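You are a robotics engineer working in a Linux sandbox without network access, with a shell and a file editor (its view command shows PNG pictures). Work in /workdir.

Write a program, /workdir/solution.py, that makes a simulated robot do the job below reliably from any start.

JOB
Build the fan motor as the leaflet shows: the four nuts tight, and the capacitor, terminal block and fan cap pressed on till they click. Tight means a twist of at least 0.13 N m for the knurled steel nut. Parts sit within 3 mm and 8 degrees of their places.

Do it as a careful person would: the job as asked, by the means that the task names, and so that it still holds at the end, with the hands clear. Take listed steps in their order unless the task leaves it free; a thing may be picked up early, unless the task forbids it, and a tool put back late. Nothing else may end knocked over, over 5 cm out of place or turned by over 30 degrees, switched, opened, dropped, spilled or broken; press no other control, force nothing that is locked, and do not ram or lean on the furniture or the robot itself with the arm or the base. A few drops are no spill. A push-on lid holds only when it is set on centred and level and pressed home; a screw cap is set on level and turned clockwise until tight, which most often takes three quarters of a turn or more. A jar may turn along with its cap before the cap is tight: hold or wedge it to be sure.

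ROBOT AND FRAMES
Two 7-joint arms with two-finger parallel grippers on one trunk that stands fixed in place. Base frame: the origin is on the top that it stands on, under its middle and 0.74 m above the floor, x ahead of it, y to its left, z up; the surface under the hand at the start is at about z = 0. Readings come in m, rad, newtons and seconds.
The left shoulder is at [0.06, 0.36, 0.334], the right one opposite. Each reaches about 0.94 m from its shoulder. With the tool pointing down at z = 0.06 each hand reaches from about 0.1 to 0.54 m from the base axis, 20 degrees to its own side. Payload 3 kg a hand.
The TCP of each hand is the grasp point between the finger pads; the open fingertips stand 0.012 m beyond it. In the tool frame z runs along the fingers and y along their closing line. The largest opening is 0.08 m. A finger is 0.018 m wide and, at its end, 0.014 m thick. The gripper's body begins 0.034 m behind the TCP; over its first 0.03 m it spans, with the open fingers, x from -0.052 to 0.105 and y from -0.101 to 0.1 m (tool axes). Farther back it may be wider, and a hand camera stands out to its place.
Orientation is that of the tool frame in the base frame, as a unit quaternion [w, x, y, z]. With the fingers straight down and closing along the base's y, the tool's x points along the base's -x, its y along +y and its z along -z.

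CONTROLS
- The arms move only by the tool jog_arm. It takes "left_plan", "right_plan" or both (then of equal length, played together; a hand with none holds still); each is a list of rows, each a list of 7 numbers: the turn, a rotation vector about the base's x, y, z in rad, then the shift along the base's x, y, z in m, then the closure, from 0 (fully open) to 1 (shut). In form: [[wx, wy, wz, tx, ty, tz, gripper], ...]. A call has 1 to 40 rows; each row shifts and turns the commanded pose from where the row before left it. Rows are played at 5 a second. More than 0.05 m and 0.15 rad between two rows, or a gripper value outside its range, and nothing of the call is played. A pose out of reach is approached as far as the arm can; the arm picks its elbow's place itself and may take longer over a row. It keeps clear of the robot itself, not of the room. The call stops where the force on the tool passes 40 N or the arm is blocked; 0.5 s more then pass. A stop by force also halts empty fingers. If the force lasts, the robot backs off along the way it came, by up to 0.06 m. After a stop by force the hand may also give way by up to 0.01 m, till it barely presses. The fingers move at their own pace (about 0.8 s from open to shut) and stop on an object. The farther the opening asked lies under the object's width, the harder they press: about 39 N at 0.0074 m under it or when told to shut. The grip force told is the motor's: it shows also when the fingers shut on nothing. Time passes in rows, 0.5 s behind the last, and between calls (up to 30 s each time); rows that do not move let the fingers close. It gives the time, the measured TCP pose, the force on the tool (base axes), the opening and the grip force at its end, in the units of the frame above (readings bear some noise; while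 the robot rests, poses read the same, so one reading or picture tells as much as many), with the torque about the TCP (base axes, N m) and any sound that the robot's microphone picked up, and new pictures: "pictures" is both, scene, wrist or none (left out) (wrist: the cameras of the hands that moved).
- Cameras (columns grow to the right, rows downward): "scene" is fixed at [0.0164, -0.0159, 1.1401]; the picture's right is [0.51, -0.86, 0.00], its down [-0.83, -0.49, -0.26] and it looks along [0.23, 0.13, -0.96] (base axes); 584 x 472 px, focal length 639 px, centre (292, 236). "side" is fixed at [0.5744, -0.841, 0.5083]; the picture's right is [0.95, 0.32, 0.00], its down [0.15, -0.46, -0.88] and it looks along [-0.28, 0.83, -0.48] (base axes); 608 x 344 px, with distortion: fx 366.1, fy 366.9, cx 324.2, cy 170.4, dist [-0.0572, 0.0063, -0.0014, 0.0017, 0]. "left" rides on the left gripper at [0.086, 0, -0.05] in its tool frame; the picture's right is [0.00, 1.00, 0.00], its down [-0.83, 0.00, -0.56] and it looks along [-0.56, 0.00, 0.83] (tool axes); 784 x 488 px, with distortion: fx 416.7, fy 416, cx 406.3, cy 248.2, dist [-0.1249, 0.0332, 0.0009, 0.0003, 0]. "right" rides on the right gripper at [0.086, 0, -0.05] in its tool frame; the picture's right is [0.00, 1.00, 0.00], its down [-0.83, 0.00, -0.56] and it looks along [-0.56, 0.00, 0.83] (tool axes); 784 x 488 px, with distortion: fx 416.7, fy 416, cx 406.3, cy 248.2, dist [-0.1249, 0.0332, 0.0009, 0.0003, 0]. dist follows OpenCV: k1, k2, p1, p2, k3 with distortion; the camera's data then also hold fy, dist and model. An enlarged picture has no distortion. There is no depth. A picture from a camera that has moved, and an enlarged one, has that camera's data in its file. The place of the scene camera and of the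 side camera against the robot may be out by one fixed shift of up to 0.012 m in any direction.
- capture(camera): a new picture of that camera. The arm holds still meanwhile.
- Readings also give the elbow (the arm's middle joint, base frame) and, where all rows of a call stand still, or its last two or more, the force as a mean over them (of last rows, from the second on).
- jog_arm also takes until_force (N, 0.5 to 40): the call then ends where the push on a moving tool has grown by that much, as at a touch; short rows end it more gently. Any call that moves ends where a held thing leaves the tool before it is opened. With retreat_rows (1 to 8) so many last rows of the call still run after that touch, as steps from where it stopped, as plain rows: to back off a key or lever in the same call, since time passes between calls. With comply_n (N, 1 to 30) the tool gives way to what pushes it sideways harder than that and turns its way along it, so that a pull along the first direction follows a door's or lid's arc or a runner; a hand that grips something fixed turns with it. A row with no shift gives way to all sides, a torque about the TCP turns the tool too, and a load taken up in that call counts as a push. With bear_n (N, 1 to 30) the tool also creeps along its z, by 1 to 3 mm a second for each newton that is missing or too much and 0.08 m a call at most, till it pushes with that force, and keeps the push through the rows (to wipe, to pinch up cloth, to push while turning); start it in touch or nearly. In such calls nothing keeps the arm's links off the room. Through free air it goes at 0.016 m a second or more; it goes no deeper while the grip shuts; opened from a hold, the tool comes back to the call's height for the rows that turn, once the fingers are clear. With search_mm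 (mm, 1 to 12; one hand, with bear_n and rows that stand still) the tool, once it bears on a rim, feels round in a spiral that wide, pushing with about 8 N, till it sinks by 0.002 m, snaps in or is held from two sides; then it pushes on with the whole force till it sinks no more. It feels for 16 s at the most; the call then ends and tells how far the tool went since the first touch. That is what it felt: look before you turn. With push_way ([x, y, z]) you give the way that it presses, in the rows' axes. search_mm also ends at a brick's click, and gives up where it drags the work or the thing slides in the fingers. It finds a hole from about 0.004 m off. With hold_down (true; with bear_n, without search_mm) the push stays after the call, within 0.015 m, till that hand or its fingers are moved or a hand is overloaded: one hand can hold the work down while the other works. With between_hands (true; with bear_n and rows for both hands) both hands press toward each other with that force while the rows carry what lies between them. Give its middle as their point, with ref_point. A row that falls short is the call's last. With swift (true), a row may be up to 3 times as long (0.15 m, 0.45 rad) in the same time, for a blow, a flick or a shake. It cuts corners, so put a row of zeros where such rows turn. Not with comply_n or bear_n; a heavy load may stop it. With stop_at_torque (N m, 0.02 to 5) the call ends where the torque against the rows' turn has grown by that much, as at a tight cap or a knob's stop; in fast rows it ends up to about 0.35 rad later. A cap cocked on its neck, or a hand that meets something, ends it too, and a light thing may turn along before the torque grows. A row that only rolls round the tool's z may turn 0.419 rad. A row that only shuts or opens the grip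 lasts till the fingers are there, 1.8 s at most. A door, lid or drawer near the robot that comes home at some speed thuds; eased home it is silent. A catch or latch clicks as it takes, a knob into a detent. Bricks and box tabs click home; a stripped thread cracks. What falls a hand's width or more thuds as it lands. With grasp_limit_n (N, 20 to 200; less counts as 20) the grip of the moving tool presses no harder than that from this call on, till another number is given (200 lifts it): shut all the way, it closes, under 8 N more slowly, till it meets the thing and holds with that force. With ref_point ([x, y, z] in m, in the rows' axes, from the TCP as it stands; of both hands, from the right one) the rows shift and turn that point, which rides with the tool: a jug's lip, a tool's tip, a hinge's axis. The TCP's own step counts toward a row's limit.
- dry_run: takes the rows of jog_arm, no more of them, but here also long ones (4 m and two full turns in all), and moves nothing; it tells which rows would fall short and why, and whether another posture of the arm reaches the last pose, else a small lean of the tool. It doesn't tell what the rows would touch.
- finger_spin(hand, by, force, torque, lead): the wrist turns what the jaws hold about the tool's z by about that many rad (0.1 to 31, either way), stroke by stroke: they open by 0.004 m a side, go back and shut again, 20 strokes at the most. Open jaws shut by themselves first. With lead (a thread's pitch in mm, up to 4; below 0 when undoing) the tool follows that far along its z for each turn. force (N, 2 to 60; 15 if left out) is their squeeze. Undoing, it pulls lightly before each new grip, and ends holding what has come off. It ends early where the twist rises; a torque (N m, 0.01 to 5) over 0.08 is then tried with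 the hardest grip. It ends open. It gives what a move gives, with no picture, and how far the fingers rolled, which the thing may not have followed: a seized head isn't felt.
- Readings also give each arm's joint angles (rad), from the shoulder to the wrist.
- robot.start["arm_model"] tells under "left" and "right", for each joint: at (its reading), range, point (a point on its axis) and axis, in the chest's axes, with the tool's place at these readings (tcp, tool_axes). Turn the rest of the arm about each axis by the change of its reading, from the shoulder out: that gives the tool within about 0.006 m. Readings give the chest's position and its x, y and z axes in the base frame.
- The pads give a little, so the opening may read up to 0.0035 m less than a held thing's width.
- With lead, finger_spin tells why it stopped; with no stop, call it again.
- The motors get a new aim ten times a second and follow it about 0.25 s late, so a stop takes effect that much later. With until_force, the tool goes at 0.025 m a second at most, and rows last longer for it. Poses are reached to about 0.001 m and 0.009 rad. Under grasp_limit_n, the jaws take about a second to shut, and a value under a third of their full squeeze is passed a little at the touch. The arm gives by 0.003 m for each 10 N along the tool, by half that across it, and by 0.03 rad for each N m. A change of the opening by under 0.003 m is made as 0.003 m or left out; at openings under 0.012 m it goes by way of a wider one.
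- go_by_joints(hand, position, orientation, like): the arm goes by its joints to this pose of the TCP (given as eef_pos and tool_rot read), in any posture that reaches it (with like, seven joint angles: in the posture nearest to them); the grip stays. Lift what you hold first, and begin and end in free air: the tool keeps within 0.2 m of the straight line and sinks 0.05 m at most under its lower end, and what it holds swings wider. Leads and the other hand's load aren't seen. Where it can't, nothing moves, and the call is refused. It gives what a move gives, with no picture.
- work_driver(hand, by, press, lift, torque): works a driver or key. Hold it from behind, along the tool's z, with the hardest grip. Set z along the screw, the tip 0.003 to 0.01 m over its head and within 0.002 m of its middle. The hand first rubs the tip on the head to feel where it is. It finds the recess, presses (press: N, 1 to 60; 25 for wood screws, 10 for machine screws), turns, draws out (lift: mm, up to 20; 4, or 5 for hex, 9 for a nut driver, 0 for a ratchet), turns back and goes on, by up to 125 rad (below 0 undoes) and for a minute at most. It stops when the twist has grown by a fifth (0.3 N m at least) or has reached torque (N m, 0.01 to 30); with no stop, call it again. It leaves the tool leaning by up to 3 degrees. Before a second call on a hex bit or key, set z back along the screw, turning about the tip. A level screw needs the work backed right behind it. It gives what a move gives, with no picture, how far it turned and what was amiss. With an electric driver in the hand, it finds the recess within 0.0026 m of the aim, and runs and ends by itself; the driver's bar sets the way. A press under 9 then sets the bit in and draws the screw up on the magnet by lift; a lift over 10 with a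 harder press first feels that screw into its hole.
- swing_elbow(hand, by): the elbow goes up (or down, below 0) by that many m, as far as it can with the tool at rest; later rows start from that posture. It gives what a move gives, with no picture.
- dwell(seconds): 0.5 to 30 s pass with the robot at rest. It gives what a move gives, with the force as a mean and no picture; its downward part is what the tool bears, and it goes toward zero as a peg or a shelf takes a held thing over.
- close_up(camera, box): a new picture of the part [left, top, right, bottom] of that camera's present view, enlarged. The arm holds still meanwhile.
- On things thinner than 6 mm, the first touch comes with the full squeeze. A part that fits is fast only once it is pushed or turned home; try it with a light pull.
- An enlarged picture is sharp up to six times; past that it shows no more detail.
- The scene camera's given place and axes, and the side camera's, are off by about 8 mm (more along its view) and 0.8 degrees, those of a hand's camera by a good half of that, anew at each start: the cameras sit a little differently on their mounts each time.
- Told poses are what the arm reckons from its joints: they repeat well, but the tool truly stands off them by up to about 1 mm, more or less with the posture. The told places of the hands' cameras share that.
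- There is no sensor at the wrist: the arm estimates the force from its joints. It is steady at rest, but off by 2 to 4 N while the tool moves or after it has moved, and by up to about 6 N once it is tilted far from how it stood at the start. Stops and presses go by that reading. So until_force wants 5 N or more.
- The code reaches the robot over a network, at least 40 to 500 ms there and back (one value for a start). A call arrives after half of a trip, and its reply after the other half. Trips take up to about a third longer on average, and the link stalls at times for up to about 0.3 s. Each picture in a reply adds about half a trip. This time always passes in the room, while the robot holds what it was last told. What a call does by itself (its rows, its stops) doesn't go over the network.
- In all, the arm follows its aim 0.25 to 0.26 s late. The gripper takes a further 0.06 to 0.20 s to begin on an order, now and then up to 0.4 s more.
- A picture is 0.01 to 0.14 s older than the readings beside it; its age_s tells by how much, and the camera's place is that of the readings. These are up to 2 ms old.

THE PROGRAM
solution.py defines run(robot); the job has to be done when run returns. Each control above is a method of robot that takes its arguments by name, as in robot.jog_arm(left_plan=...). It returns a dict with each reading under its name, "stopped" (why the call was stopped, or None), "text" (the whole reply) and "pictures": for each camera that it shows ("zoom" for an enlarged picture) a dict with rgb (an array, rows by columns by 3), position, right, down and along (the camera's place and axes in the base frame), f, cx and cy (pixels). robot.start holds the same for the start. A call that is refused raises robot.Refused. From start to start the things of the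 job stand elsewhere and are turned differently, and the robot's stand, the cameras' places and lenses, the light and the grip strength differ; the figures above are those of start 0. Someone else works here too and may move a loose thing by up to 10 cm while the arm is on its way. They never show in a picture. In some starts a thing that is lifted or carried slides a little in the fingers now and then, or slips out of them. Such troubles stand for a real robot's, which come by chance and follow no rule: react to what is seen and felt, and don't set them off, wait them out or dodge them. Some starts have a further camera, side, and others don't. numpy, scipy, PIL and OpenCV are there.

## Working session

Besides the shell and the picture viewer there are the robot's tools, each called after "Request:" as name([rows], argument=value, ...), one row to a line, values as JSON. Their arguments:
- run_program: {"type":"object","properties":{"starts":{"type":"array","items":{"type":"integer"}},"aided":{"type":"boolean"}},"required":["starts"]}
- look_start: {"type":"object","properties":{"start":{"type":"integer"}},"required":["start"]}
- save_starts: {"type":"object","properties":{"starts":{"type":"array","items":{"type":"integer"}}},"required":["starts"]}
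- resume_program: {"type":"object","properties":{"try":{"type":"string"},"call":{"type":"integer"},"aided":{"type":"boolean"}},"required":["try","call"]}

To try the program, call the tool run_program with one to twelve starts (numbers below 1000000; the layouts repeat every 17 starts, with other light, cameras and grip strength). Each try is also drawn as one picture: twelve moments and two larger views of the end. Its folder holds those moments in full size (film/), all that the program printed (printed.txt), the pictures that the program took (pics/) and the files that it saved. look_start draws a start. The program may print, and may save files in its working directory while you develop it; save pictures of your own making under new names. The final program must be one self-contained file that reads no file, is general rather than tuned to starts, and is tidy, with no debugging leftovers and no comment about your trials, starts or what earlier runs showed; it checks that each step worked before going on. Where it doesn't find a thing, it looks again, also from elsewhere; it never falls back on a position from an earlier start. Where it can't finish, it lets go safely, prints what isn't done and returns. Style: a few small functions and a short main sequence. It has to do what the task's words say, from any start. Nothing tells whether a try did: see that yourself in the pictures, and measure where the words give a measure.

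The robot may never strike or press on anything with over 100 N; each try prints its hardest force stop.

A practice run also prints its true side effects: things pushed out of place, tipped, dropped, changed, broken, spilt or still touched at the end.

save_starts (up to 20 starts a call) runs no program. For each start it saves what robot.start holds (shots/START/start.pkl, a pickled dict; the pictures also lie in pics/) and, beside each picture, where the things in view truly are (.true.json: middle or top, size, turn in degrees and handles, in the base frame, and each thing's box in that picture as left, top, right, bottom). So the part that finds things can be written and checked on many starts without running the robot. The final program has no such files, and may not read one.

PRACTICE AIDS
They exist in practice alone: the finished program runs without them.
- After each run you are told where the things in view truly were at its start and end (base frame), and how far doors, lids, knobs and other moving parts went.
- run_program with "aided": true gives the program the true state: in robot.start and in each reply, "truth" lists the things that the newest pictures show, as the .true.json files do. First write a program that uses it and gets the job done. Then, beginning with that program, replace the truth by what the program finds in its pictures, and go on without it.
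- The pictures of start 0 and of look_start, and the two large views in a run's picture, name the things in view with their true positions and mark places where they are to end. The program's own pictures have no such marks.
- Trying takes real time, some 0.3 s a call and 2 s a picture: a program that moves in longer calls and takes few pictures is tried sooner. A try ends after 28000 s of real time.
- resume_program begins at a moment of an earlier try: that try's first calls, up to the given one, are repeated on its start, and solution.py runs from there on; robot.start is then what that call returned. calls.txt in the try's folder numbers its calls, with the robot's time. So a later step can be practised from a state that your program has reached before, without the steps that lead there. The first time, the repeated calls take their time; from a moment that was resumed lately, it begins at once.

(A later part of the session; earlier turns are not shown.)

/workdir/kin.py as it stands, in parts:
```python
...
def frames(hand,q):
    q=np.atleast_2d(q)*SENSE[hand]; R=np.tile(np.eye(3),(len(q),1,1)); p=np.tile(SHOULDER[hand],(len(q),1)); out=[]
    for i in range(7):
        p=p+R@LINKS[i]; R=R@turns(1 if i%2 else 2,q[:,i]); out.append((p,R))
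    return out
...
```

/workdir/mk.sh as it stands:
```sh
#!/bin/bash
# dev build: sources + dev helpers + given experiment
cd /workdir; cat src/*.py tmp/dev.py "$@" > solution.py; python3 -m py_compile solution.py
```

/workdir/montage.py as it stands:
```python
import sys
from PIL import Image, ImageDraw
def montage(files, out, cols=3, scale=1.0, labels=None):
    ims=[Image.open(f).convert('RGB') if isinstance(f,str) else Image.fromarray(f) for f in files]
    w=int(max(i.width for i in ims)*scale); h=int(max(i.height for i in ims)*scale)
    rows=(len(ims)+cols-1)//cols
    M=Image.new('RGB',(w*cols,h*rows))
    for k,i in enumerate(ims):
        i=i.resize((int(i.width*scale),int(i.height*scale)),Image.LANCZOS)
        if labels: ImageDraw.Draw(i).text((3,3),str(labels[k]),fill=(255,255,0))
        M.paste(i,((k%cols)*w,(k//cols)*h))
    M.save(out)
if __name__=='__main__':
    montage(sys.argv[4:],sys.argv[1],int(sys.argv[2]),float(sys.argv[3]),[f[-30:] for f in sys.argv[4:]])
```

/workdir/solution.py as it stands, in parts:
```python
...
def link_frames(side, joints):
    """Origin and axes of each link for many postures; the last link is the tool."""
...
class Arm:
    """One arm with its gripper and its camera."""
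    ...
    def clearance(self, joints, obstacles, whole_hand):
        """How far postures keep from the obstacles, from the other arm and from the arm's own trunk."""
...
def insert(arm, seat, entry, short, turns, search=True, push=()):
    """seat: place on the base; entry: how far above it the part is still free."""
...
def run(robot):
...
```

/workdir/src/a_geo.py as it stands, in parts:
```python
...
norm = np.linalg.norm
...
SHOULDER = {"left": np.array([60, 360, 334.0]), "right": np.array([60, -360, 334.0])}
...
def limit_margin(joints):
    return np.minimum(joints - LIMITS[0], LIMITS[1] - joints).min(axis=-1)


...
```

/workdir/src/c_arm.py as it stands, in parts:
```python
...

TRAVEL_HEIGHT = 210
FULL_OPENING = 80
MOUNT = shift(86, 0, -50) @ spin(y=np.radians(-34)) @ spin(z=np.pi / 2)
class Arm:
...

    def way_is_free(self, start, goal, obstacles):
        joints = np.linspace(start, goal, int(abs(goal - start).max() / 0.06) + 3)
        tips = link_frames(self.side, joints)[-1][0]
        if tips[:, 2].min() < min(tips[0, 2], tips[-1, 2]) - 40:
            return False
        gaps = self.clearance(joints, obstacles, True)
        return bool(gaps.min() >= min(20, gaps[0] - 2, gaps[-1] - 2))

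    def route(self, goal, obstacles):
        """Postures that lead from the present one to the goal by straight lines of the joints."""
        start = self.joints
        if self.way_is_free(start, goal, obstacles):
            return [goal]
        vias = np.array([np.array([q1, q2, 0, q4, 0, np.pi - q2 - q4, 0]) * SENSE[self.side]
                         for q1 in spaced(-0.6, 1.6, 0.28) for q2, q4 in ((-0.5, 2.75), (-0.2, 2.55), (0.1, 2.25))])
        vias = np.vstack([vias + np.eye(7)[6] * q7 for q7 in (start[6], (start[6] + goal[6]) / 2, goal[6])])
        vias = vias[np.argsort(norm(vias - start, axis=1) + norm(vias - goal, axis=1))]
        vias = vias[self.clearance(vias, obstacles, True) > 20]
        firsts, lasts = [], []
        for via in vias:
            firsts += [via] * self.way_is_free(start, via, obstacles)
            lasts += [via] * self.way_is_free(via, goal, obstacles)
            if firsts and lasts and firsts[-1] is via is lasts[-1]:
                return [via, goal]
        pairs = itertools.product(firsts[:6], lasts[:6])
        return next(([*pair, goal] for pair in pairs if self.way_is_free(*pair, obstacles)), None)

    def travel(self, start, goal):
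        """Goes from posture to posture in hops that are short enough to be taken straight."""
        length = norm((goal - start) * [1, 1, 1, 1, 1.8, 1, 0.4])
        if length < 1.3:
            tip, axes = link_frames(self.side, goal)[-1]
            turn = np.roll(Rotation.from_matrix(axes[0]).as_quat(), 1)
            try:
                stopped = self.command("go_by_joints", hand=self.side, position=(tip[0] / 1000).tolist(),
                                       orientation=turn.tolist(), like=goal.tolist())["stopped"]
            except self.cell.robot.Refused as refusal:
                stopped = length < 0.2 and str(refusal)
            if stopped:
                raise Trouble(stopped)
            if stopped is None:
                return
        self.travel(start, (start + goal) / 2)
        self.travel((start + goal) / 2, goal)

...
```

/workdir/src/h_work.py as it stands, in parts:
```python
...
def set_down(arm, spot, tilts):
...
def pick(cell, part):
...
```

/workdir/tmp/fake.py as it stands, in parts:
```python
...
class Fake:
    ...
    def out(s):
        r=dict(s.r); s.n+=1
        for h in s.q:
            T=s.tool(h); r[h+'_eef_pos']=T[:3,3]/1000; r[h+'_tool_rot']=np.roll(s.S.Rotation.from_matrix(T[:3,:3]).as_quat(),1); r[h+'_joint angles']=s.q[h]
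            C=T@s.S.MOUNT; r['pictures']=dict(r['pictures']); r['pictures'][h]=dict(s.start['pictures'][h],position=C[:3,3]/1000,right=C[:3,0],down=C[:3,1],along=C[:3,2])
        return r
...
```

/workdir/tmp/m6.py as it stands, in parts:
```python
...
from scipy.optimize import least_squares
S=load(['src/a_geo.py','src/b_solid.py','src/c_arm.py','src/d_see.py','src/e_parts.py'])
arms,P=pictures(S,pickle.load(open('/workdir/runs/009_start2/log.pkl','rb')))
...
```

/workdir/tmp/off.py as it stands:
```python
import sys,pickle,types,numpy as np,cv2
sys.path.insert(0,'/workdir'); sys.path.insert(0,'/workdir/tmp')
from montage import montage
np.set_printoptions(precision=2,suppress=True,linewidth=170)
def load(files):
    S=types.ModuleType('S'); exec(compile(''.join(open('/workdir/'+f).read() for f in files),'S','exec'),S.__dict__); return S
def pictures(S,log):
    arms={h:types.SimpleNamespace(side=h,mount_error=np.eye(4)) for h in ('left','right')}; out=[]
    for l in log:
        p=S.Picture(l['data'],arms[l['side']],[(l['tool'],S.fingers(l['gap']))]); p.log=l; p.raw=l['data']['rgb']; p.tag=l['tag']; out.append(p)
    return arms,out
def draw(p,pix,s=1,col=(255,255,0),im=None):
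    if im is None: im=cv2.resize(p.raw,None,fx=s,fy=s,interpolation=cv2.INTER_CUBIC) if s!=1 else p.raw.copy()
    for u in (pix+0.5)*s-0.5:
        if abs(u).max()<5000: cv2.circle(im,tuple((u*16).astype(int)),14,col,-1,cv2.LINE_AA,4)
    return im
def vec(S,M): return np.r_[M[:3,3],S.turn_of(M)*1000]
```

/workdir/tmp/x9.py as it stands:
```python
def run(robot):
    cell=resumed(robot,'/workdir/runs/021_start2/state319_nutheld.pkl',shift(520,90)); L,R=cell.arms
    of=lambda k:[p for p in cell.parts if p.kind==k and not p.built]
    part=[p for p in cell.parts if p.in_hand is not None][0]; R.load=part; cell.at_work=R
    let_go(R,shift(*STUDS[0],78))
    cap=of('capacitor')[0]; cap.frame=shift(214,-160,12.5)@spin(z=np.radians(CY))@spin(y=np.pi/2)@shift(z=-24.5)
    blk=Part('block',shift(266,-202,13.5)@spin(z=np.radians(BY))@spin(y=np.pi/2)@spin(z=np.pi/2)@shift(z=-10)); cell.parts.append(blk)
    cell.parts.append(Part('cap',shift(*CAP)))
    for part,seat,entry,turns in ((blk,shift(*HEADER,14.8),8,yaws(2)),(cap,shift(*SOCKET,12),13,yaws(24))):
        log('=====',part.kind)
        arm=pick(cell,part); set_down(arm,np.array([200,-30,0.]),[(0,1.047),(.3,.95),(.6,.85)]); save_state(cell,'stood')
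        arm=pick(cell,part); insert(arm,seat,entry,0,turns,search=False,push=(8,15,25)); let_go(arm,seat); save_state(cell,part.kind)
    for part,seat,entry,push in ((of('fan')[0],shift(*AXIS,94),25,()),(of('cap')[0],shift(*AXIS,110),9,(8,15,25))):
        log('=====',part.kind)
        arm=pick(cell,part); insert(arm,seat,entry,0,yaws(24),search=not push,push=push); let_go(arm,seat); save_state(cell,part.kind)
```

```bash
cd /workdir && cat src/h_work.py tmp/dev.py
```

```text
# ---------------------------------------------------------------- picking and fitting

def yaws(count, first=0.0):
    return [spin(z=first + 2 * np.pi * k / count) for k in range(count)]


# Height of the tool point on the part, the part's width there, and the ways the hand may face on it.
GRIPS = {"bearing": (15.5, 22, yaws(24)), "stator": (38, 58, yaws(24)), "rotor": (75, 8, yaws(24)),
         "sleeve": (56, 12, yaws(24)), "shield": (19, 30, yaws(4, np.pi / 4)), "nut": (16, 18, yaws(24)),
         "block": (22, 15, yaws(2)), "capacitor": (46, 25, yaws(24)), "fan": (23, 22, yaws(24)), "cap": (18, 16, yaws(24))}


def hand_room(tool, opening, cloud):
    """How far the hand keeps from a cloud of points and from the table."""
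    points = apply(inv(tool), cloud[norm(cloud - tool[:3, 3], axis=1) < 170])
    return min(box.gap(points).min(initial=min(30, apply(tool, box.corners)[:, 2].min() + 1))
               for box in fingers(opening) + HAND)


def approaches(arm, tools, opening, cloud, rise):
    """Paths (top, above, tool) that end at the given tool poses; the roomier and the higher, the cheaper."""
    choices = []
    for tool in tools:
        room = min(hand_room(shift(z=z) @ tool, opening, cloud) for z in (0, 0.3 * rise, rise))
        above, outward = shift(z=rise) @ tool, (tool[:3, 3] - SHOULDER[arm.side]) * [1, 1, 0]
        back = tool[:3, 2] / tool[2, 2] if tool[2, 2] < -0.8 else UP
        for z, out in itertools.product((210, 175, 140, 115), (0, 50)):
            top = shift(*out * outward / norm(outward) + max(z - above[2, 3], 0) * back) @ above
            if room > 0.5 and z > above[2, 3] - 20:
                choices.append((6 / room + (210 - z) / 70 + out / 80, [top, above, tool]))
    return choices


def nearest(tools, tool):
    return min(tools, key=lambda other: norm(turn_of(other @ inv(tool))))


def reach_with_either(cell, place, choices):
    """Brings the arm that suits a place best to the start of one of its choices(arm)."""
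    for arm in sorted(cell.arms, key=lambda arm: abs(norm((place - SHOULDER[arm.side])[:2]) - 470)):
        try:
            cell.call_on(arm)
            return arm, arm.reach(choices(arm))
        except Trouble as trouble:
            last = trouble
    raise last


LEAN = np.radians(30)


def lying_grip(part, lean):
    """The tool pose on a lying part with the camera towards the part's top, leaning that way."""
    along = part.frame[:3, 2]
    across = np.cross(UP, along) / norm(np.cross(UP, along))
    frame = shift(*apply(part.frame, [0, 0, max(part.shape.height - 11, 17)]))
    frame[:3, :3] = np.c_[along, across, np.cross(along, across)]
    lowest = apply(inv(frame), part.cloud)[:, 2].min()
    return frame @ shift(z=max(lowest + 16.5, 0)) @ spin(y=lean) @ spin(x=np.pi)


def set_down(arm, spot, tilts):
    cell, part = arm.cell, arm.load
    choices = []
    for (cost, tilt), yaw in itertools.product(tilts, yaws(12)):
        tool = shift(*spot) @ yaw @ spin(y=-tilt) @ spin(x=np.pi)
        tool[2, 3] -= apply(tool @ part.in_hand, part.shape.cloud)[:, 2].min() - spot[2]
        choices += [(cost + more, path) for more, path in approaches(arm, [tool], arm.gap + 16, cell.obstacles(), 30)]
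    top, above, tool = arm.reach(choices)
    log('set', vec(tool), arm.joints, np.degrees(np.arccos(-tool[2,2])))
    arm.move(above)
    check_load(arm)
    arm.move(shift(z=5) @ tool, 8)
    stopped = arm.slide(shift(z=-3) @ tool, 1, until_force=6)
    log('touch', bool(stopped), arm.tool[:3,3]-tool[:3,3], arm.force)
    arm.grip(arm.gap + 16)
    frame = arm.tool @ part.in_hand
    part.frame = pose(frame[:3, 3] * [1, 1, 0] + spot[2] * UP, np.cross(frame[:3, 2], UP)) @ shift(*-frame[:3, 3]) @ frame
    part.in_hand, arm.load = None, None
    picture = look(arm, part.middle, part.shape.radius + 10); overlay(picture,[(part.shape,part.frame)])
    arm.move(shift(z=25) @ above, 10)
    arm.grip(FULL_OPENING)
    arm.move(top)


def pick(cell, part):
    height, width, facings = GRIPS[part.kind]
    lying = part.frame[2, 2] < 0.7
    if lying:
        width = np.ptp(apply(inv(lying_grip(part, 0)), part.cloud)[:, 1])
    opening = min(width + 16, FULL_OPENING)

    def grips():
        if lying:
            return [lying_grip(part, LEAN)]
        return [part.frame @ shift(z=height) @ facing @ DOWN for facing in facings]

    rise = max(part.shape.height - height, 0) + 45
    arm, (top, above, _) = reach_with_either(cell, part.middle, lambda arm: approaches(arm, grips(), opening, cell.obstacles(part), rise)); log('top',arm.side,vec(top),arm.joints)
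    pictures = [look(arm, part.middle, part.shape.radius + 10)]
    part.frame, score = locate(part.shape, [shift(*part.middle) @ t @ shift(*-part.middle) @ part.frame for t in SWEEPS.get(part.kind, [np.eye(4)])], pictures, 10, (3, 3, 3, 0.05, 0.05, 0.1))
    log("high", part.kind, score, vec(part.frame)); overlay(pictures[-1],[(part.shape,part.frame)])
    above = shift(z=rise) @ nearest(grips(), arm.tool)
    arm.move(above)
    pictures.append(look(arm, part.middle, part.shape.radius + 5))
    part.frame, score = locate(part.shape, [part.frame], pictures, 5, (2, 2, 2, 0.1, 0.1, 0.1))
    log("low", part.kind, score, vec(part.frame)); overlay(pictures[-1],[(part.shape,part.frame)])
    grip, arm.opening = nearest(grips(), arm.tool), opening
    stopped = arm.slide(grip, 8, until_force=8)
    log("down", stopped, vec(inv(grip) @ arm.tool), arm.force)
    arm.grip(0, grasp_limit_n=40)
    log("grip", arm.gap, vec(inv(grip) @ arm.tool), arm.force)
    part.in_hand, arm.load = inv(arm.tool) @ part.frame, part
    picture = look(arm, part.middle, part.shape.radius + 3)
    part.in_hand = inv(arm.tool) @ part.frame
    part.in_hand[1, 3] = check_load(arm, picture)[1, 3]
    arm.move(above, 10)
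    check_load(arm)
    arm.move(top)
    return arm


SWEEPS = {"fan": yaws(60)[:12], "shield": yaws(60)[:15], "block": yaws(60), "capacitor": yaws(60)}


def check_load(arm, picture=None):
    part = arm.load
    picture = picture or look(arm, apply(arm.tool @ part.in_hand, part.shape.middle), part.shape.radius + 3)
    frame, score = locate(part.shape, [arm.tool @ part.in_hand], [picture], 6, (1, 1, 1, 0.03, 0.03, 0.03))
    log("held", score, vec(inv(DOWN) @ part.in_hand), "->", vec(inv(DOWN) @ inv(arm.tool) @ frame), arm.gap); overlay(picture,[(part.shape,frame)])
    return inv(arm.tool) @ frame


def check_base(arm):
    base = arm.cell.base
    picture = look(arm, base.middle - 15 * UP, 75)
    frame, score = locate(base.shape, [base.frame], [picture], 6, (2, 2, 0.5, 0.003, 0.003, 0.02))
    log("base", score, vec(frame)); overlay(picture,[(base.shape,frame)])
    arm.cell.move_base(frame)


def insert(arm, seat, entry, short, turns, search=True, push=()):
    """seat: place on the base; entry: how far above it the part is still free."""
    cell, part = arm.cell, arm.load
    width = GRIPS[part.kind][1]

    def tools():
        return [cell.base.frame @ seat @ turn @ inv(part.in_hand) for turn in turns]

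    log("choices", np.array([round(hand_room(shift(z=short) @ tool, width + 3, cell.obstacles()), 1) for tool in tools()]))
    arm.reach(approaches(arm, [shift(z=short) @ tool for tool in tools()], width + 3, cell.obstacles(), entry - short + 15)); log(arm.joints)
    check_base(arm)
    arm.move(shift(z=entry + 6) @ nearest(tools(), arm.tool))
    check_base(arm)
    check_load(arm)
    tool = nearest(tools(), arm.tool)
    stopped = arm.slide(shift(z=max(entry - 6,short)) @ tool, 1.5, until_force=7)
    log("enter", bool(stopped), vec(inv(tool) @ arm.tool), arm.force)
    if not stopped:
        stopped = arm.slide(shift(z=short - 1) @ tool, 2.5, until_force=7)
    log("in", bool(stopped), vec(inv(tool) @ arm.tool), arm.force)
    if search and arm.tool[2, 3] > tool[2, 3] + short + 1.5:
        check_load(arm)
        arm.stay(2, bear_n=10, search_mm=3)
        log("searched", vec(inv(tool) @ arm.tool), arm.force)
    if push:
        for f in push:
            r=arm.command('jog_arm',**{arm.side+'_plan':[[0]*6+[1]]*5},bear_n=f)
            log("pressed", f, vec(inv(tool) @ arm.tool), arm.force, [(k,r[k]) for k in r if 'sound' in k or 'hear' in k])
    check_load(arm)
    log("at", vec(inv(tool) @ arm.tool))


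def let_go(arm, seat):
    cell, part = arm.cell, arm.load
    turn = turn_of(inv(cell.base.frame @ seat) @ arm.tool @ part.in_hand)[2]
    arm.grip(GRIPS[part.kind][1] + 3)
    log("open", arm.gap, arm.force)
    part.frame, part.in_hand, part.built, arm.load = cell.base.frame @ seat @ spin(z=turn), None, True, None
    arm.move(shift(z=max(part.shape.height - GRIPS[part.kind][0], 0) + 45) @ arm.tool, 10)
    arm.grip(FULL_OPENING)
    picture = look(arm, part.middle, part.shape.radius + 10)
    frame, score = locate(part.shape, [part.frame], [picture], 8, (0.5, 0.5, 3, 0.03, 0.03, 0.03))
    log("built", part.kind, score, vec(inv(part.frame) @ frame)); overlay(picture,[(part.shape,frame)])
    arm.move(shift(z=210-arm.tool[2,3])@arm.tool)
    check_base(arm)


np.set_printoptions(precision=2,suppress=True,linewidth=170)
import pickle,time
def vec(M): return np.r_[M[:3,3],turn_of(M)*1000]
SPY=[]
def log(*a): print(f'[{SPY[0].n} {SPY[0].time:.0f}s]' if SPY else '',*[round(float(x),2) if isinstance(x,(float,np.floating)) else x for x in a])
class Spy:
    def __init__(s,robot): s.robot=robot; s.start=robot.start; s.Refused=robot.Refused; s.n=0; s.time=0; SPY[:]=[s]
    def __getattr__(s,name):
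        def call(**k):
            s.n+=1
            try: r=getattr(s.robot,name)(**k)
            except s.Refused as e: print('   > REFUSED',s.n,name,e,*([np.array(s.joints[k['hand']]),'->',np.array(k['like'])] if 'like' in k else [])); raise
            s.time=r.get('time_s',s.time); s.last=r
            if 'left_joint angles' in r: s.joints={h:r[h+'_joint angles'] for h in SHOULDER}
            for l in r['text'].split('\n'):
                if l and name!='close_up' and not l.startswith(('time_s','left_','right_','chest','stops so','left joints allow','right joints allow','pictures','head','hardest')): print('   >',s.n,name,l[:420].split('the force on the tool changed')[0])
            return r
        return call
def overlay(p,items,name=''):
    im=np.ascontiguousarray(p.rgb.clip(0,255).astype(np.uint8))
    for shape,frame in items:
        for u in p.outline(shape,frame)[1]:
            if abs(u).max()<5000: cv2.circle(im,tuple((u*16).astype(int)),16,(255,255,0),-1,cv2.LINE_AA,4)
    cv2.imwrite(f'o{SPY[0].n:03d}{name}.jpg',im[...,::-1],[1,88])
def go_home(cell):
    plans = {}
    for arm in cell.arms:
        step = (np.array([350, SHOULDER[arm.side][1], 250]) - arm.tool[:3, 3]) / 1000
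        plans[f"{arm.side}_plan"] = [[0, 0, 0, *map(float, step / 12), 0]] * 12
    r=cell.robot.jog_arm(**plans)
    for arm in cell.arms: arm.take_readings(r)
def truth_parts(cell):
    for t in cell.robot.start['truth']:
        k=t['name'].split()[-1]
        if k in SHAPES:
            c=np.array(t['centre'])*1000
            cell.parts.append(Part(k,shift(c[0],c[1],c[2]-SHAPES[k].height/2)@spin(z=np.radians(t['yaw']))))
    cell.base=cell.parts[0]; cell.base.built=True
def save_state(cell,name):
    st=dict(parts=[(p.kind,p.frame,p.in_hand,p.built) for p in cell.parts],room=cell.room,
            arms={a.side:(a.told_mount,a.mount_error,a.opening,{k:(v if k!='rgb' else np.zeros(v.shape,np.uint8)[:,:,:1]) for k,v in a.lens.items()}) for a in cell.arms})
    st['room']=None
    pickle.dump(st,open(f'state{SPY[0].n:03d}_{name}.pkl','wb'))
def resumed(robot,file,leaflet=None):
    global unfold
    st=pickle.load(open(file,'rb')); sp=Spy(robot); sp.n=int(file.split('state')[-1][:3])
    def unfold(r):
        return r.jog_arm(**{f'{h}_plan':[[0]*6+[1-st['arms'][h][2]/80]] for h in SHOULDER},pictures='wrist')
    cell=Cell(sp); cell.room=room_cloud(leaflet if leaflet is not None else st.get('leaflet'))
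    for k,f,ih,b in st['parts']:
        p=Part(k,f); p.in_hand=ih; p.built=b; cell.parts.append(p)
        if k=='base': cell.base=p
    for a in cell.arms: _,a.mount_error,a.opening,_=st['arms'][a.side]
    return cell
```

```bash
cd /workdir && sed -i '1i CY,BY,CAP=95,135,(137.6,-87.8,0)' tmp/x9.py && ./mk.sh tmp/x9.py && cat tmp/f.py tmp/fake.py && timeout 500 python3 tmp/f.py 2 2>&1 | tail -70
```

```text
import sys; sys.path.insert(0,'tmp')
from off import *
from fake import Fake
S=load(['solution.py'])
S.locate=lambda shape,frames,*a: (frames[0],1.0)
S.fit=lambda shape,frame,*a: (frame,1.0)
S.overlay=S.save_state=lambda *a: None
r=Fake(S,int(sys.argv[1])); Fake.finger_spin=lambda s,**k:s.out(); S.run(r); print('ok',r.n,r.q)
"""kinematics-only stand-in for the robot"""
import pickle,numpy as np,sys
sys.path.insert(0,'/workdir/tmp'); import lay
class Fake:
    class Refused(Exception): pass
    def __init__(s,S,start):
        s.S=S; s.start=pickle.load(open(f'/workdir/shots/{start}/start.pkl','rb')); s.r=dict(s.start); s.r['text']=''
        s.start['truth']=[t for v in lay.layout(start).values() for t in v.values()]
        s.start['truth'].sort(key=lambda t:t['name']!='motor base')
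        s.q={h:np.array(s.start[h+'_joint angles']) for h in ('left','right')}; s.n=0; s.hops=0
    def tool(s,h):
        p,R=s.S.link_frames(h,s.q[h])[-1]; T=np.eye(4); T[:3,:3]=R[0]; T[:3,3]=p[0]; return T
    def out(s):
        r=dict(s.r); s.n+=1
        for h in s.q:
            T=s.tool(h); r[h+'_eef_pos']=T[:3,3]/1000; r[h+'_tool_rot']=np.roll(s.S.Rotation.from_matrix(T[:3,:3]).as_quat(),1); r[h+'_joint angles']=s.q[h]
            C=T@s.S.MOUNT; r['pictures']=dict(r['pictures']); r['pictures'][h]=dict(s.start['pictures'][h],position=C[:3,3]/1000,right=C[:3,0],down=C[:3,1],along=C[:3,2])
        return r
    def jog_arm(s,**k):
        for h in s.q:
            T=s.tool(h)
            for row in k.get(h+'_plan',[]):
                T=T.copy(); T[:3,:3]=s.S.Rotation.from_rotvec(row[:3]).as_matrix()@T[:3,:3]; T[:3,3]+=np.array(row[3:6])*1000
                s.q[h]=s.S.follow(h,s.q[h][None],T)[0][0]; s.r[h+'_finger_gap']=0.08*(1-row[6])
        return s.out()
    def go_by_joints(s,hand,position,orientation,like):
        s.q[hand]=np.array(like); s.hops+=1; return s.out()
    def close_up(s,camera,box):
        r=s.out(); r['pictures']={'zoom':r['pictures'][camera]}; return r

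LEAF={}
def leaflet(start):
    T=lay.layout(start); sl=np.array(list(T['distance sleeve'])); return sl
[321 0s] open 21.0 [0. 0. 0.]
[324 0s] built nut 1.0 [-0.  0.  0.  0. -0.  0.]
[326 0s] base 1.0 [  359.04    90.4     -0.43    -3.24    -2.86 -1703.  ]
[326 0s] ===== block
[330 0s] top left [ 241.7  -177.7   115.   1012.13 2443.49 -271.2 ] [ 2.02  0.51 -0.64  2.41  0.41 -0.1   0.3 ]
[331 0s] high block 1.0 [  273.07  -209.07    13.5    729.01 -1759.99 -1759.99]
[333 0s] low block 1.0 [  273.07  -209.07    13.5    729.01 -1759.99 -1759.99]
[334 0s] down None [ 0.  0. -0.  0. -0.  0.] [0. 0. 0.]
[335 0s] grip 0.0 [ 0.  0. -0.  0. -0.  0.] [0. 0. 0.]
[336 0s] held 1.0 [   10.17    -0.     -16.38   815.48  -815.48 -1412.46] -> [   10.17    -0.     -16.38   815.48  -815.48 -1412.46] 0.0
[338 0s] held 1.0 [   10.17    -0.     -16.38   815.48  -815.48 -1412.46] -> [   10.17    -0.     -16.38   815.48  -815.48 -1412.46] 0.0
[341 0s] set [  200.     -30.      19.9  -1175.92 -2036.76  -532.2 ] [1.15 0.3  0.02 2.02 0.09 1.67 0.1 ] 48.7
[343 0s] held 1.0 [   10.17    -0.     -16.38   815.48  -815.48 -1412.46] -> [   10.17    -0.     -16.38   815.48  -815.48 -1412.46] 0.0
[345 0s] touch False [ 0. -0. -3.] [0. 0. 0.]
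[352 0s] top left [ 197.1   -24.97  210.   3033.36  812.79    0.52] [ 1.26 -0.22 -0.04  2.67 -0.01  0.69 -1.38]
[353 0s] high block 1.0 [  197.2    -25.16     0.       0.45    -1.67 -2617.99]
[355 0s] low block 1.0 [  197.2    -25.16     0.       0.45    -1.67 -2617.99]
[356 0s] down None [ 0. -0. -0.  0. -0. -0.] [0. 0. 0.]
[357 0s] grip 0.0 [ 0. -0. -0.  0. -0. -0.] [0. 0. 0.]
[358 0s] held 1.0 [  0.   0. -22.  -0.   0.  -0.] -> [  0.   0. -22.  -0.   0.  -0.] 0.0
[360 0s] held 1.0 [  0.   0. -22.  -0.   0.  -0.] -> [  0.   0. -22.  -0.   0.  -0.] 0.0
[361 0s] choices [1.3 6.8]
[366 0s] [ 2.5   0.46 -1.5   2.61  0.81  0.66  1.76]
[367 0s] base 1.0 [  359.04    90.4     -0.43    -3.24    -2.86 -1703.  ]
[369 0s] base 1.0 [  359.04    90.4     -0.43    -3.24    -2.86 -1703.  ]
[370 0s] held 1.0 [  0.   0. -22.  -0.   0.  -0.] -> [  0.   0. -22.  -0.   0.  -0.] 0.0
[371 0s] enter False [ 0.01 -0.   -2.    0.   -0.    0.  ] [0. 0. 0.]
[372 0s] in False [-0.  0.  1.  0.  0.  0.] [0. 0. 0.]
[373 0s] pressed 8 [-0.  0.  1.  0.  0.  0.] [0. 0. 0.] []
[374 0s] pressed 15 [-0.  0.  1.  0.  0.  0.] [0. 0. 0.] []
[375 0s] pressed 25 [-0.  0.  1.  0.  0.  0.] [0. 0. 0.] []
[376 0s] held 1.0 [  0.   0. -22.  -0.   0.  -0.] -> [  0.   0. -22.  -0.   0.  -0.] 0.0
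[376 0s] at [-0.  0.  1.  0.  0.  0.]
[377 0s] open 18.0 [0. 0. 0.]
[380 0s] built block 1.0 [ 0. -0.  0.  0. -0.  0.]
[382 0s] base 1.0 [  359.04    90.4     -0.43    -3.24    -2.86 -1703.  ]
[382 0s] ===== capacitor
Traceback (most recent call last):
  File "/workdir/tmp/f.py", line 8, in <module>
    r=Fake(S,int(sys.argv[1])); Fake.finger_spin=lambda s,**k:s.out(); S.run(r); print('ok',r.n,r.q)
                                                                       ~~~~~^^^
  File "S", line 1032, in run
  File "S", line 877, in pick
  File "S", line 824, in reach_with_either
  File "S", line 820, in reach_with_either
  File "S", line 717, in call_on
  File "S", line 405, in rest
  File "S", line 398, in reach
S.Trouble: out of the left arm's reach
```

```bash
cd /workdir && cat tmp/off.py && cat > tmp/g.py <<'EOF'
import sys; sys.path.insert(0,'tmp')
from off import *
from fake import Fake
S=load(['solution.py'])
S.locate=lambda shape,frames,*a: (frames[0],1.0)
S.fit=lambda shape,frame,*a: (frame,1.0)
S.overlay=S.save_state=lambda *a: None
S.log=lambda *a:None
old=S.Arm.route
def route(self,goal,obs):
    r=old(self,goal,obs)
    if r is None:
        print('no route',self.side,self.joints,goal,self.clearance(self.joints[None],obs,True))
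        j=np.linspace(self.joints,goal,12); print(self.clearance(j,obs,True)); print(S.link_frames(self.side,j)[-1][0])
    return r
S.Arm.route=route
r=Fake(S,int(sys.argv[1])); Fake.finger_spin=lambda s,**k:s.out(); S.run(r); print('ok',r.n,r.q)
EOF
timeout 500 python3 tmp/g.py 2 2>&1 | head -40
```

```text
import sys,pickle,types,numpy as np,cv2
sys.path.insert(0,'/workdir'); sys.path.insert(0,'/workdir/tmp')
from montage import montage
np.set_printoptions(precision=2,suppress=True,linewidth=170)
def load(files):
    S=types.ModuleType('S'); exec(compile(''.join(open('/workdir/'+f).read() for f in files),'S','exec'),S.__dict__); return S
def pictures(S,log):
    arms={h:types.SimpleNamespace(side=h,mount_error=np.eye(4)) for h in ('left','right')}; out=[]
    for l in log:
        p=S.Picture(l['data'],arms[l['side']],[(l['tool'],S.fingers(l['gap']))]); p.log=l; p.raw=l['data']['rgb']; p.tag=l['tag']; out.append(p)
    return arms,out
def draw(p,pix,s=1,col=(255,255,0),im=None):
    if im is None: im=cv2.resize(p.raw,None,fx=s,fy=s,interpolation=cv2.INTER_CUBIC) if s!=1 else p.raw.copy()
    for u in (pix+0.5)*s-0.5:
        if abs(u).max()<5000: cv2.circle(im,tuple((u*16).astype(int)),14,col,-1,cv2.LINE_AA,4)
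    return im
def vec(S,M): return np.r_[M[:3,3],S.turn_of(M)*1000]
no route left [ 1.27 -0.22 -0.05  2.67 -0.02  0.69 -1.38] [-0.96  0.66  1.82  2.58 -0.82  0.94 -3.36] [63.98]
[ 63.98  63.21 120.74  88.    66.41  51.41  41.84  36.36  37.65  51.25  84.31 118.1 ]
[[197.1  -24.97 210.  ]
 [214.6   -5.49 179.29]
 [226.55  15.08 149.7 ]
 [232.73  34.38 123.42]
 [234.02  49.9  102.45]
 [232.45  59.54  88.52]
 [231.01  62.21  83.06]
 [233.13  58.21  87.19]
 [241.99  49.46 101.71]
 [259.88  39.37 127.06]
 [287.42  32.41 163.28]
 [323.2   33.35 210.  ]]
no route left [ 1.27 -0.22 -0.05  2.67 -0.02  0.69 -1.38] [-0.87  0.6   1.68  2.59 -0.86  0.83 -3.34] [63.98]
[ 63.98  64.69 125.43  85.11  60.29  42.19  29.15  21.41  20.95  33.04  61.81  94.07]
[[197.1  -24.97 210.  ]
 [216.75  -6.84 181.36]
 [231.28  12.44 153.38]
 [240.43  30.92 127.83]
 [244.78  46.46 106.37]
 [245.88  57.18  90.56]
 [246.06  61.87  81.76]
 [248.21  60.38  81.16]
 [255.21  53.84  89.68]
 [269.44  44.7  108.  ]
 [292.2   36.45 136.45]
 [323.19  33.21 175.  ]]
no route left [ 1.27 -0.22 -0.05  2.67 -0.02  0.69 -1.38] [ 2.52  0.62 -1.64  2.42  0.8   0.95  1.76] [63.98]
[ 63.98  79.42  78.88  74.28  73.66  56.03  46.54  43.49  49.46  67.18 143.9   61.55]
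[[197.1  -24.97 210.  ]
 [199.82 -18.63 185.06]
 [204.73 -10.35 160.9 ]
 [212.51  -0.71 139.1 ]
 [223.69   9.37 121.2 ]
 [238.49  18.69 108.67]
 [256.7   25.93 102.87]
 [277.59  29.73 105.02]
 [299.87  28.94 116.15]
 [321.69  22.78 137.07]
```

```bash
cd /workdir && python3 - <<'EOF'
s=open('src/h_work.py').read()
s=s.replace('''def reach_with_either(cell, place, choices):''','''PREFER=[None]
def reach_with_either(cell, place, choices):''').replace("key=lambda arm: abs(norm((place - SHOULDER[arm.side])[:2]) - 470)):","key=lambda arm: abs(norm((place - SHOULDER[arm.side])[:2]) - 470)-1000*(arm.side==PREFER[0])):")
open('src/h_work.py','w').write(s)
s=open('tmp/x9.py').read()
s=s.replace("        arm=pick(cell,part); set_down(arm,np.array([200,-30,0.])","        PREFER[0]=None; arm=pick(cell,part); PREFER[0]='right'; set_down(arm,np.array([215,-10,0.])")
s=s.replace("    for part,seat,entry,push in","    PREFER[0]=None\n    for part,seat,entry,push in")
open('tmp/x9.py','w').write(s)
EOF
./mk.sh tmp/x9.py; timeout 550 python3 tmp/f.py 2 2>&1 | grep -v "held\|base\|pressed" | tail -70
```

```text
[321 0s] open 21.0 [0. 0. 0.]
[324 0s] built nut 1.0 [-0.  0.  0.  0. -0.  0.]
[326 0s] ===== block
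[330 0s] top left [ 241.7  -177.7   115.   1012.13 2443.49 -271.2 ] [ 2.02  0.51 -0.64  2.41  0.41 -0.1   0.3 ]
[331 0s] high block 1.0 [  273.07  -209.07    13.5    729.01 -1759.99 -1759.99]
[333 0s] low block 1.0 [  273.07  -209.07    13.5    729.01 -1759.99 -1759.99]
[334 0s] down None [ 0.  0. -0.  0. -0.  0.] [0. 0. 0.]
[335 0s] grip 0.0 [ 0.  0. -0.  0. -0.  0.] [0. 0. 0.]
[341 0s] set [  215.     -10.      19.9  -1175.92 -2036.76  -532.2 ] [ 1.17  0.27 -0.03  2.07  0.07  1.66  0.06] 48.7
[345 0s] touch False [ 0. -0. -3.] [0. 0. 0.]
[354 0s] top right [ 212.1    -4.97  210.   -813.02 3034.23   -1.94] [ 1.15 -0.29  0.01  2.74  0.    0.69  0.64]
[355 0s] high block 1.0 [  212.2     -5.16     0.       0.45    -1.67 -2617.99]
[357 0s] low block 1.0 [  212.2     -5.16     0.       0.45    -1.67 -2617.99]
[358 0s] down None [-0.  0.  0. -0.  0. -0.] [0. 0. 0.]
[359 0s] grip 0.0 [-0.  0.  0. -0.  0. -0.] [0. 0. 0.]
[363 0s] choices [6.8 1.3]
[364 0s] [ 0.86 -0.03  0.13  2.46  0.    0.72 -0.46]
[369 0s] enter False [ 0.01 -0.   -2.    0.   -0.   -0.  ] [0. 0. 0.]
[370 0s] in False [-0.  0.  1.  0. -0. -0.] [0. 0. 0.]
[374 0s] at [-0.  0.  1.  0. -0.  0.]
[375 0s] open 18.0 [0. 0. 0.]
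[378 0s] built block 1.0 [ 0.  0.  0. -0.  0.  0.]
[380 0s] ===== capacitor
[386 0s] top left [ 205.5   -62.87  210.   1833.21 2000.6  -491.21] [ 0.74 -0.18  0.66  2.72  1.3   0.15 -1.32]
[387 0s] high capacitor 1.0 [  216.14  -184.41    12.5  -1273.19  1166.66  1273.19]
[389 0s] low capacitor 1.0 [  216.14  -184.41    12.5  -1273.19  1166.66  1273.19]
[390 0s] down None [-0.  0. -0.  0.  0. -0.] [0. 0. 0.]
[391 0s] grip 0.0 [-0.  0. -0.  0.  0. -0.] [0. 0. 0.]
Traceback (most recent call last):
  File "/workdir/tmp/f.py", line 8, in <module>
    r=Fake(S,int(sys.argv[1])); Fake.finger_spin=lambda s,**k:s.out(); S.run(r); print('ok',r.n,r.q)
                                                                       ~~~~~^^^
  File "S", line 1033, in run
  File "S", line 848, in set_down
  File "S", line 398, in reach
S.Trouble: out of the left arm's reach
```

```bash
cd /workdir && python3 - <<'EOF'
s=open('src/c_arm.py').read()
a=s.index('    def way_is_free'); b=s.index('    def travel')
s=s[:a]+'''    def way_is_free(self, start, goal, obstacles):
        gaps = self.clearance(np.linspace(start, goal, int(abs(goal - start).max() / 0.06) + 3), obstacles, True)
        return bool(gaps.min() >= min(25, gaps[0] - 2, gaps[-1] - 2))

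    def route(self, goal, obstacles):
        """Postures that lead to the goal by straight lines of the joints; trees of them grow from both ends."""
        start, random = self.joints, np.random.default_rng(0)
        if self.way_is_free(start, goal, obstacles):
            return [goal]
        vias = start + random.uniform(-0.1, 1.1, (1200, 1)) * (goal - start)
        vias[::2, 1:6] = np.array([-0.2, 0, 2.55, 0, 0.8]) + random.uniform(0, 0.6, (600, 1)) * (
            vias[::2, 1:6] - [-0.2, 0, 2.55, 0, 0.8])
        vias += random.normal(size=(1200, 7)) * random.uniform(0.05, 0.6, (1200, 1))
        vias = vias[(limit_margin(vias) > 0.1) & (self.clearance(vias, obstacles, True) > 30)]
        trees = [[start]], [[goal]]
        for via in sorted(vias[:300], key=lambda via: norm(via - start) + norm(via - goal)):
            grown = []
            for tree in trees:
                near = sorted(tree[1:], key=lambda way: norm(way[-1] - via))[:2]
                grown += [way + [via] for way in itertools.islice(
                    (way for way in tree[:1] + near if self.way_is_free(way[-1], via, obstacles)), 1)] or [None]
                tree += grown[-1:] * bool(grown[-1])
            if all(grown):
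                return grown[0][1:] + grown[1][-2::-1]
        return None

'''+s[b:]
s=s.replace("TRAVEL_HEIGHT = 210\n","")
open('src/c_arm.py','w').write(s)
EOF
./mk.sh tmp/x9.py; time timeout 550 python3 tmp/f.py 2 2>&1 | grep -v "held\|base\|pressed" | tail -40
```

```text
[403 0s] touch False [-0.  0. -3.] [0. 0. 0.]
[412 0s] top right [  215.      -6.01   210.    1202.24 -2902.45     0.  ] [ 1.18 -0.29 -0.02  2.74 -0.01  0.69  0.38]
[413 0s] high capacitor 1.0 [ 215.     -6.01    0.     -0.      0.   1570.8 ]
[415 0s] low capacitor 1.0 [ 215.     -6.01    0.     -0.      0.   1570.8 ]
[416 0s] down None [-0.  0. -0.  0.  0.  0.] [0. 0. 0.]
[417 0s] grip 0.0 [-0.  0. -0.  0.  0.  0.] [0. 0. 0.]
[421 0s] choices [10.  10.2 18.8  8.  -6.7 11.7 17.2 10.  10.  -5.  -6.9 -1.3 10.  10.2 18.8 19.9 18.8 19.3 17.2 10.  10.  -5.  -6.9 -1.3]
[422 0s] [ 0.69  0.03  0.19  2.38 -0.01  0.74 -0.28]
[427 0s] enter False [ 0.03 -0.01 -7.    0.    0.    0.  ] [0. 0. 0.]
[428 0s] in False [-0.  0.  1.  0. -0.  0.] [0. 0. 0.]
[432 0s] at [-0.  0.  1.  0.  0.  0.]
[433 0s] open 28.0 [0. 0. 0.]
[436 0s] built capacitor 1.0 [ 0.  0.  0.  0. -0.  0.]
[438 0s] ===== fan
[439 0s] top right [ 423.   -291.    210.   -786.59 3041.53    0.  ] [ 0.18 -0.34  0.    2.79  0.    0.69 -0.32]
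[440 0s] high fan 1.0 [ 423.   -291.      6.      0.      0.   2338.74]
[442 0s] low fan 1.0 [ 423.   -291.      6.      0.      0.   2338.74]
[443 0s] down None [-0.  0.  0. -0.  0. -0.] [0. 0. 0.]
[444 0s] grip 0.0 [-0.  0.  0. -0.  0. -0.] [0. 0. 0.]
[448 0s] choices [9.5 9.6 9.5 9.5 9.5 9.5 9.6 9.5 9.5 9.5 9.5 9.6 9.5 9.6 9.5 9.5 9.5 9.5 9.6 9.5 9.5 9.5 9.5 9.6]
[449 0s] [ 1.    0.23  0.01  2.11 -0.01  0.81 -0.16]
[454 0s] enter False [  0.07  -0.02 -19.     0.    -0.     0.  ] [0. 0. 0.]
[455 0s] in False [-0.  0.  1. -0. -0. -0.] [0. 0. 0.]
[456 0s] at [-0.  0.  1. -0.  0. -0.]
[457 0s] open 25.0 [0. 0. 0.]
[460 0s] built fan 1.0 [ 0.  0.  0. -0.  0.  0.]
[462 0s] ===== cap
[467 0s] top left [ 137.6   -87.8   210.   1912.48 2492.39   -0.  ] [-0.48  0.28  1.86  2.51 -0.4   0.76  0.38]
[468 0s] high cap 1.0 [137.6 -87.8   0.    0.    0.    0. ]
[470 0s] low cap 1.0 [137.6 -87.8   0.    0.    0.    0. ]
[471 0s] down None [ 0.  0.  0. -0.  0.  0.] [0. 0. 0.]
[472 0s] grip 0.0 [ 0.  0.  0. -0.  0.  0.] [0. 0. 0.]
[476 0s] choices [6. 6. 6. 6. 6. 6. 6. 6. 6. 6. 6. 6. 6. 6. 6. 6. 6. 6. 6. 6. 6. 6. 6. 6.]
[479 0s] [ 0.66 -0.3  -0.    2.75  0.    0.69  0.52]
[484 0s] enter False [-0.   -0.01 -3.   -0.    0.   -0.  ] [0. 0. 0.]
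[485 0s] in False [ 0.  0.  1.  0. -0.  0.] [0. 0. 0.]
[489 0s] at [ 0.  0.  1. -0. -0.  0.]
[490 0s] open 19.0 [0. 0. 0.]
[493 0s] built cap 1.0 [ 0. -0. -0.  0.  0. -0.]
ok 176 {'left': array([ 0.66, -0.29, -0.  ,  2.75,  0.  ,  0.69,  0.52]), 'right': array([-0.3 , -0.66, -0.  ,  2.91, -0.  ,  0.89,  0.  ])}
real	0m12.129s
user	0m12.054s
sys	0m0.253s
```

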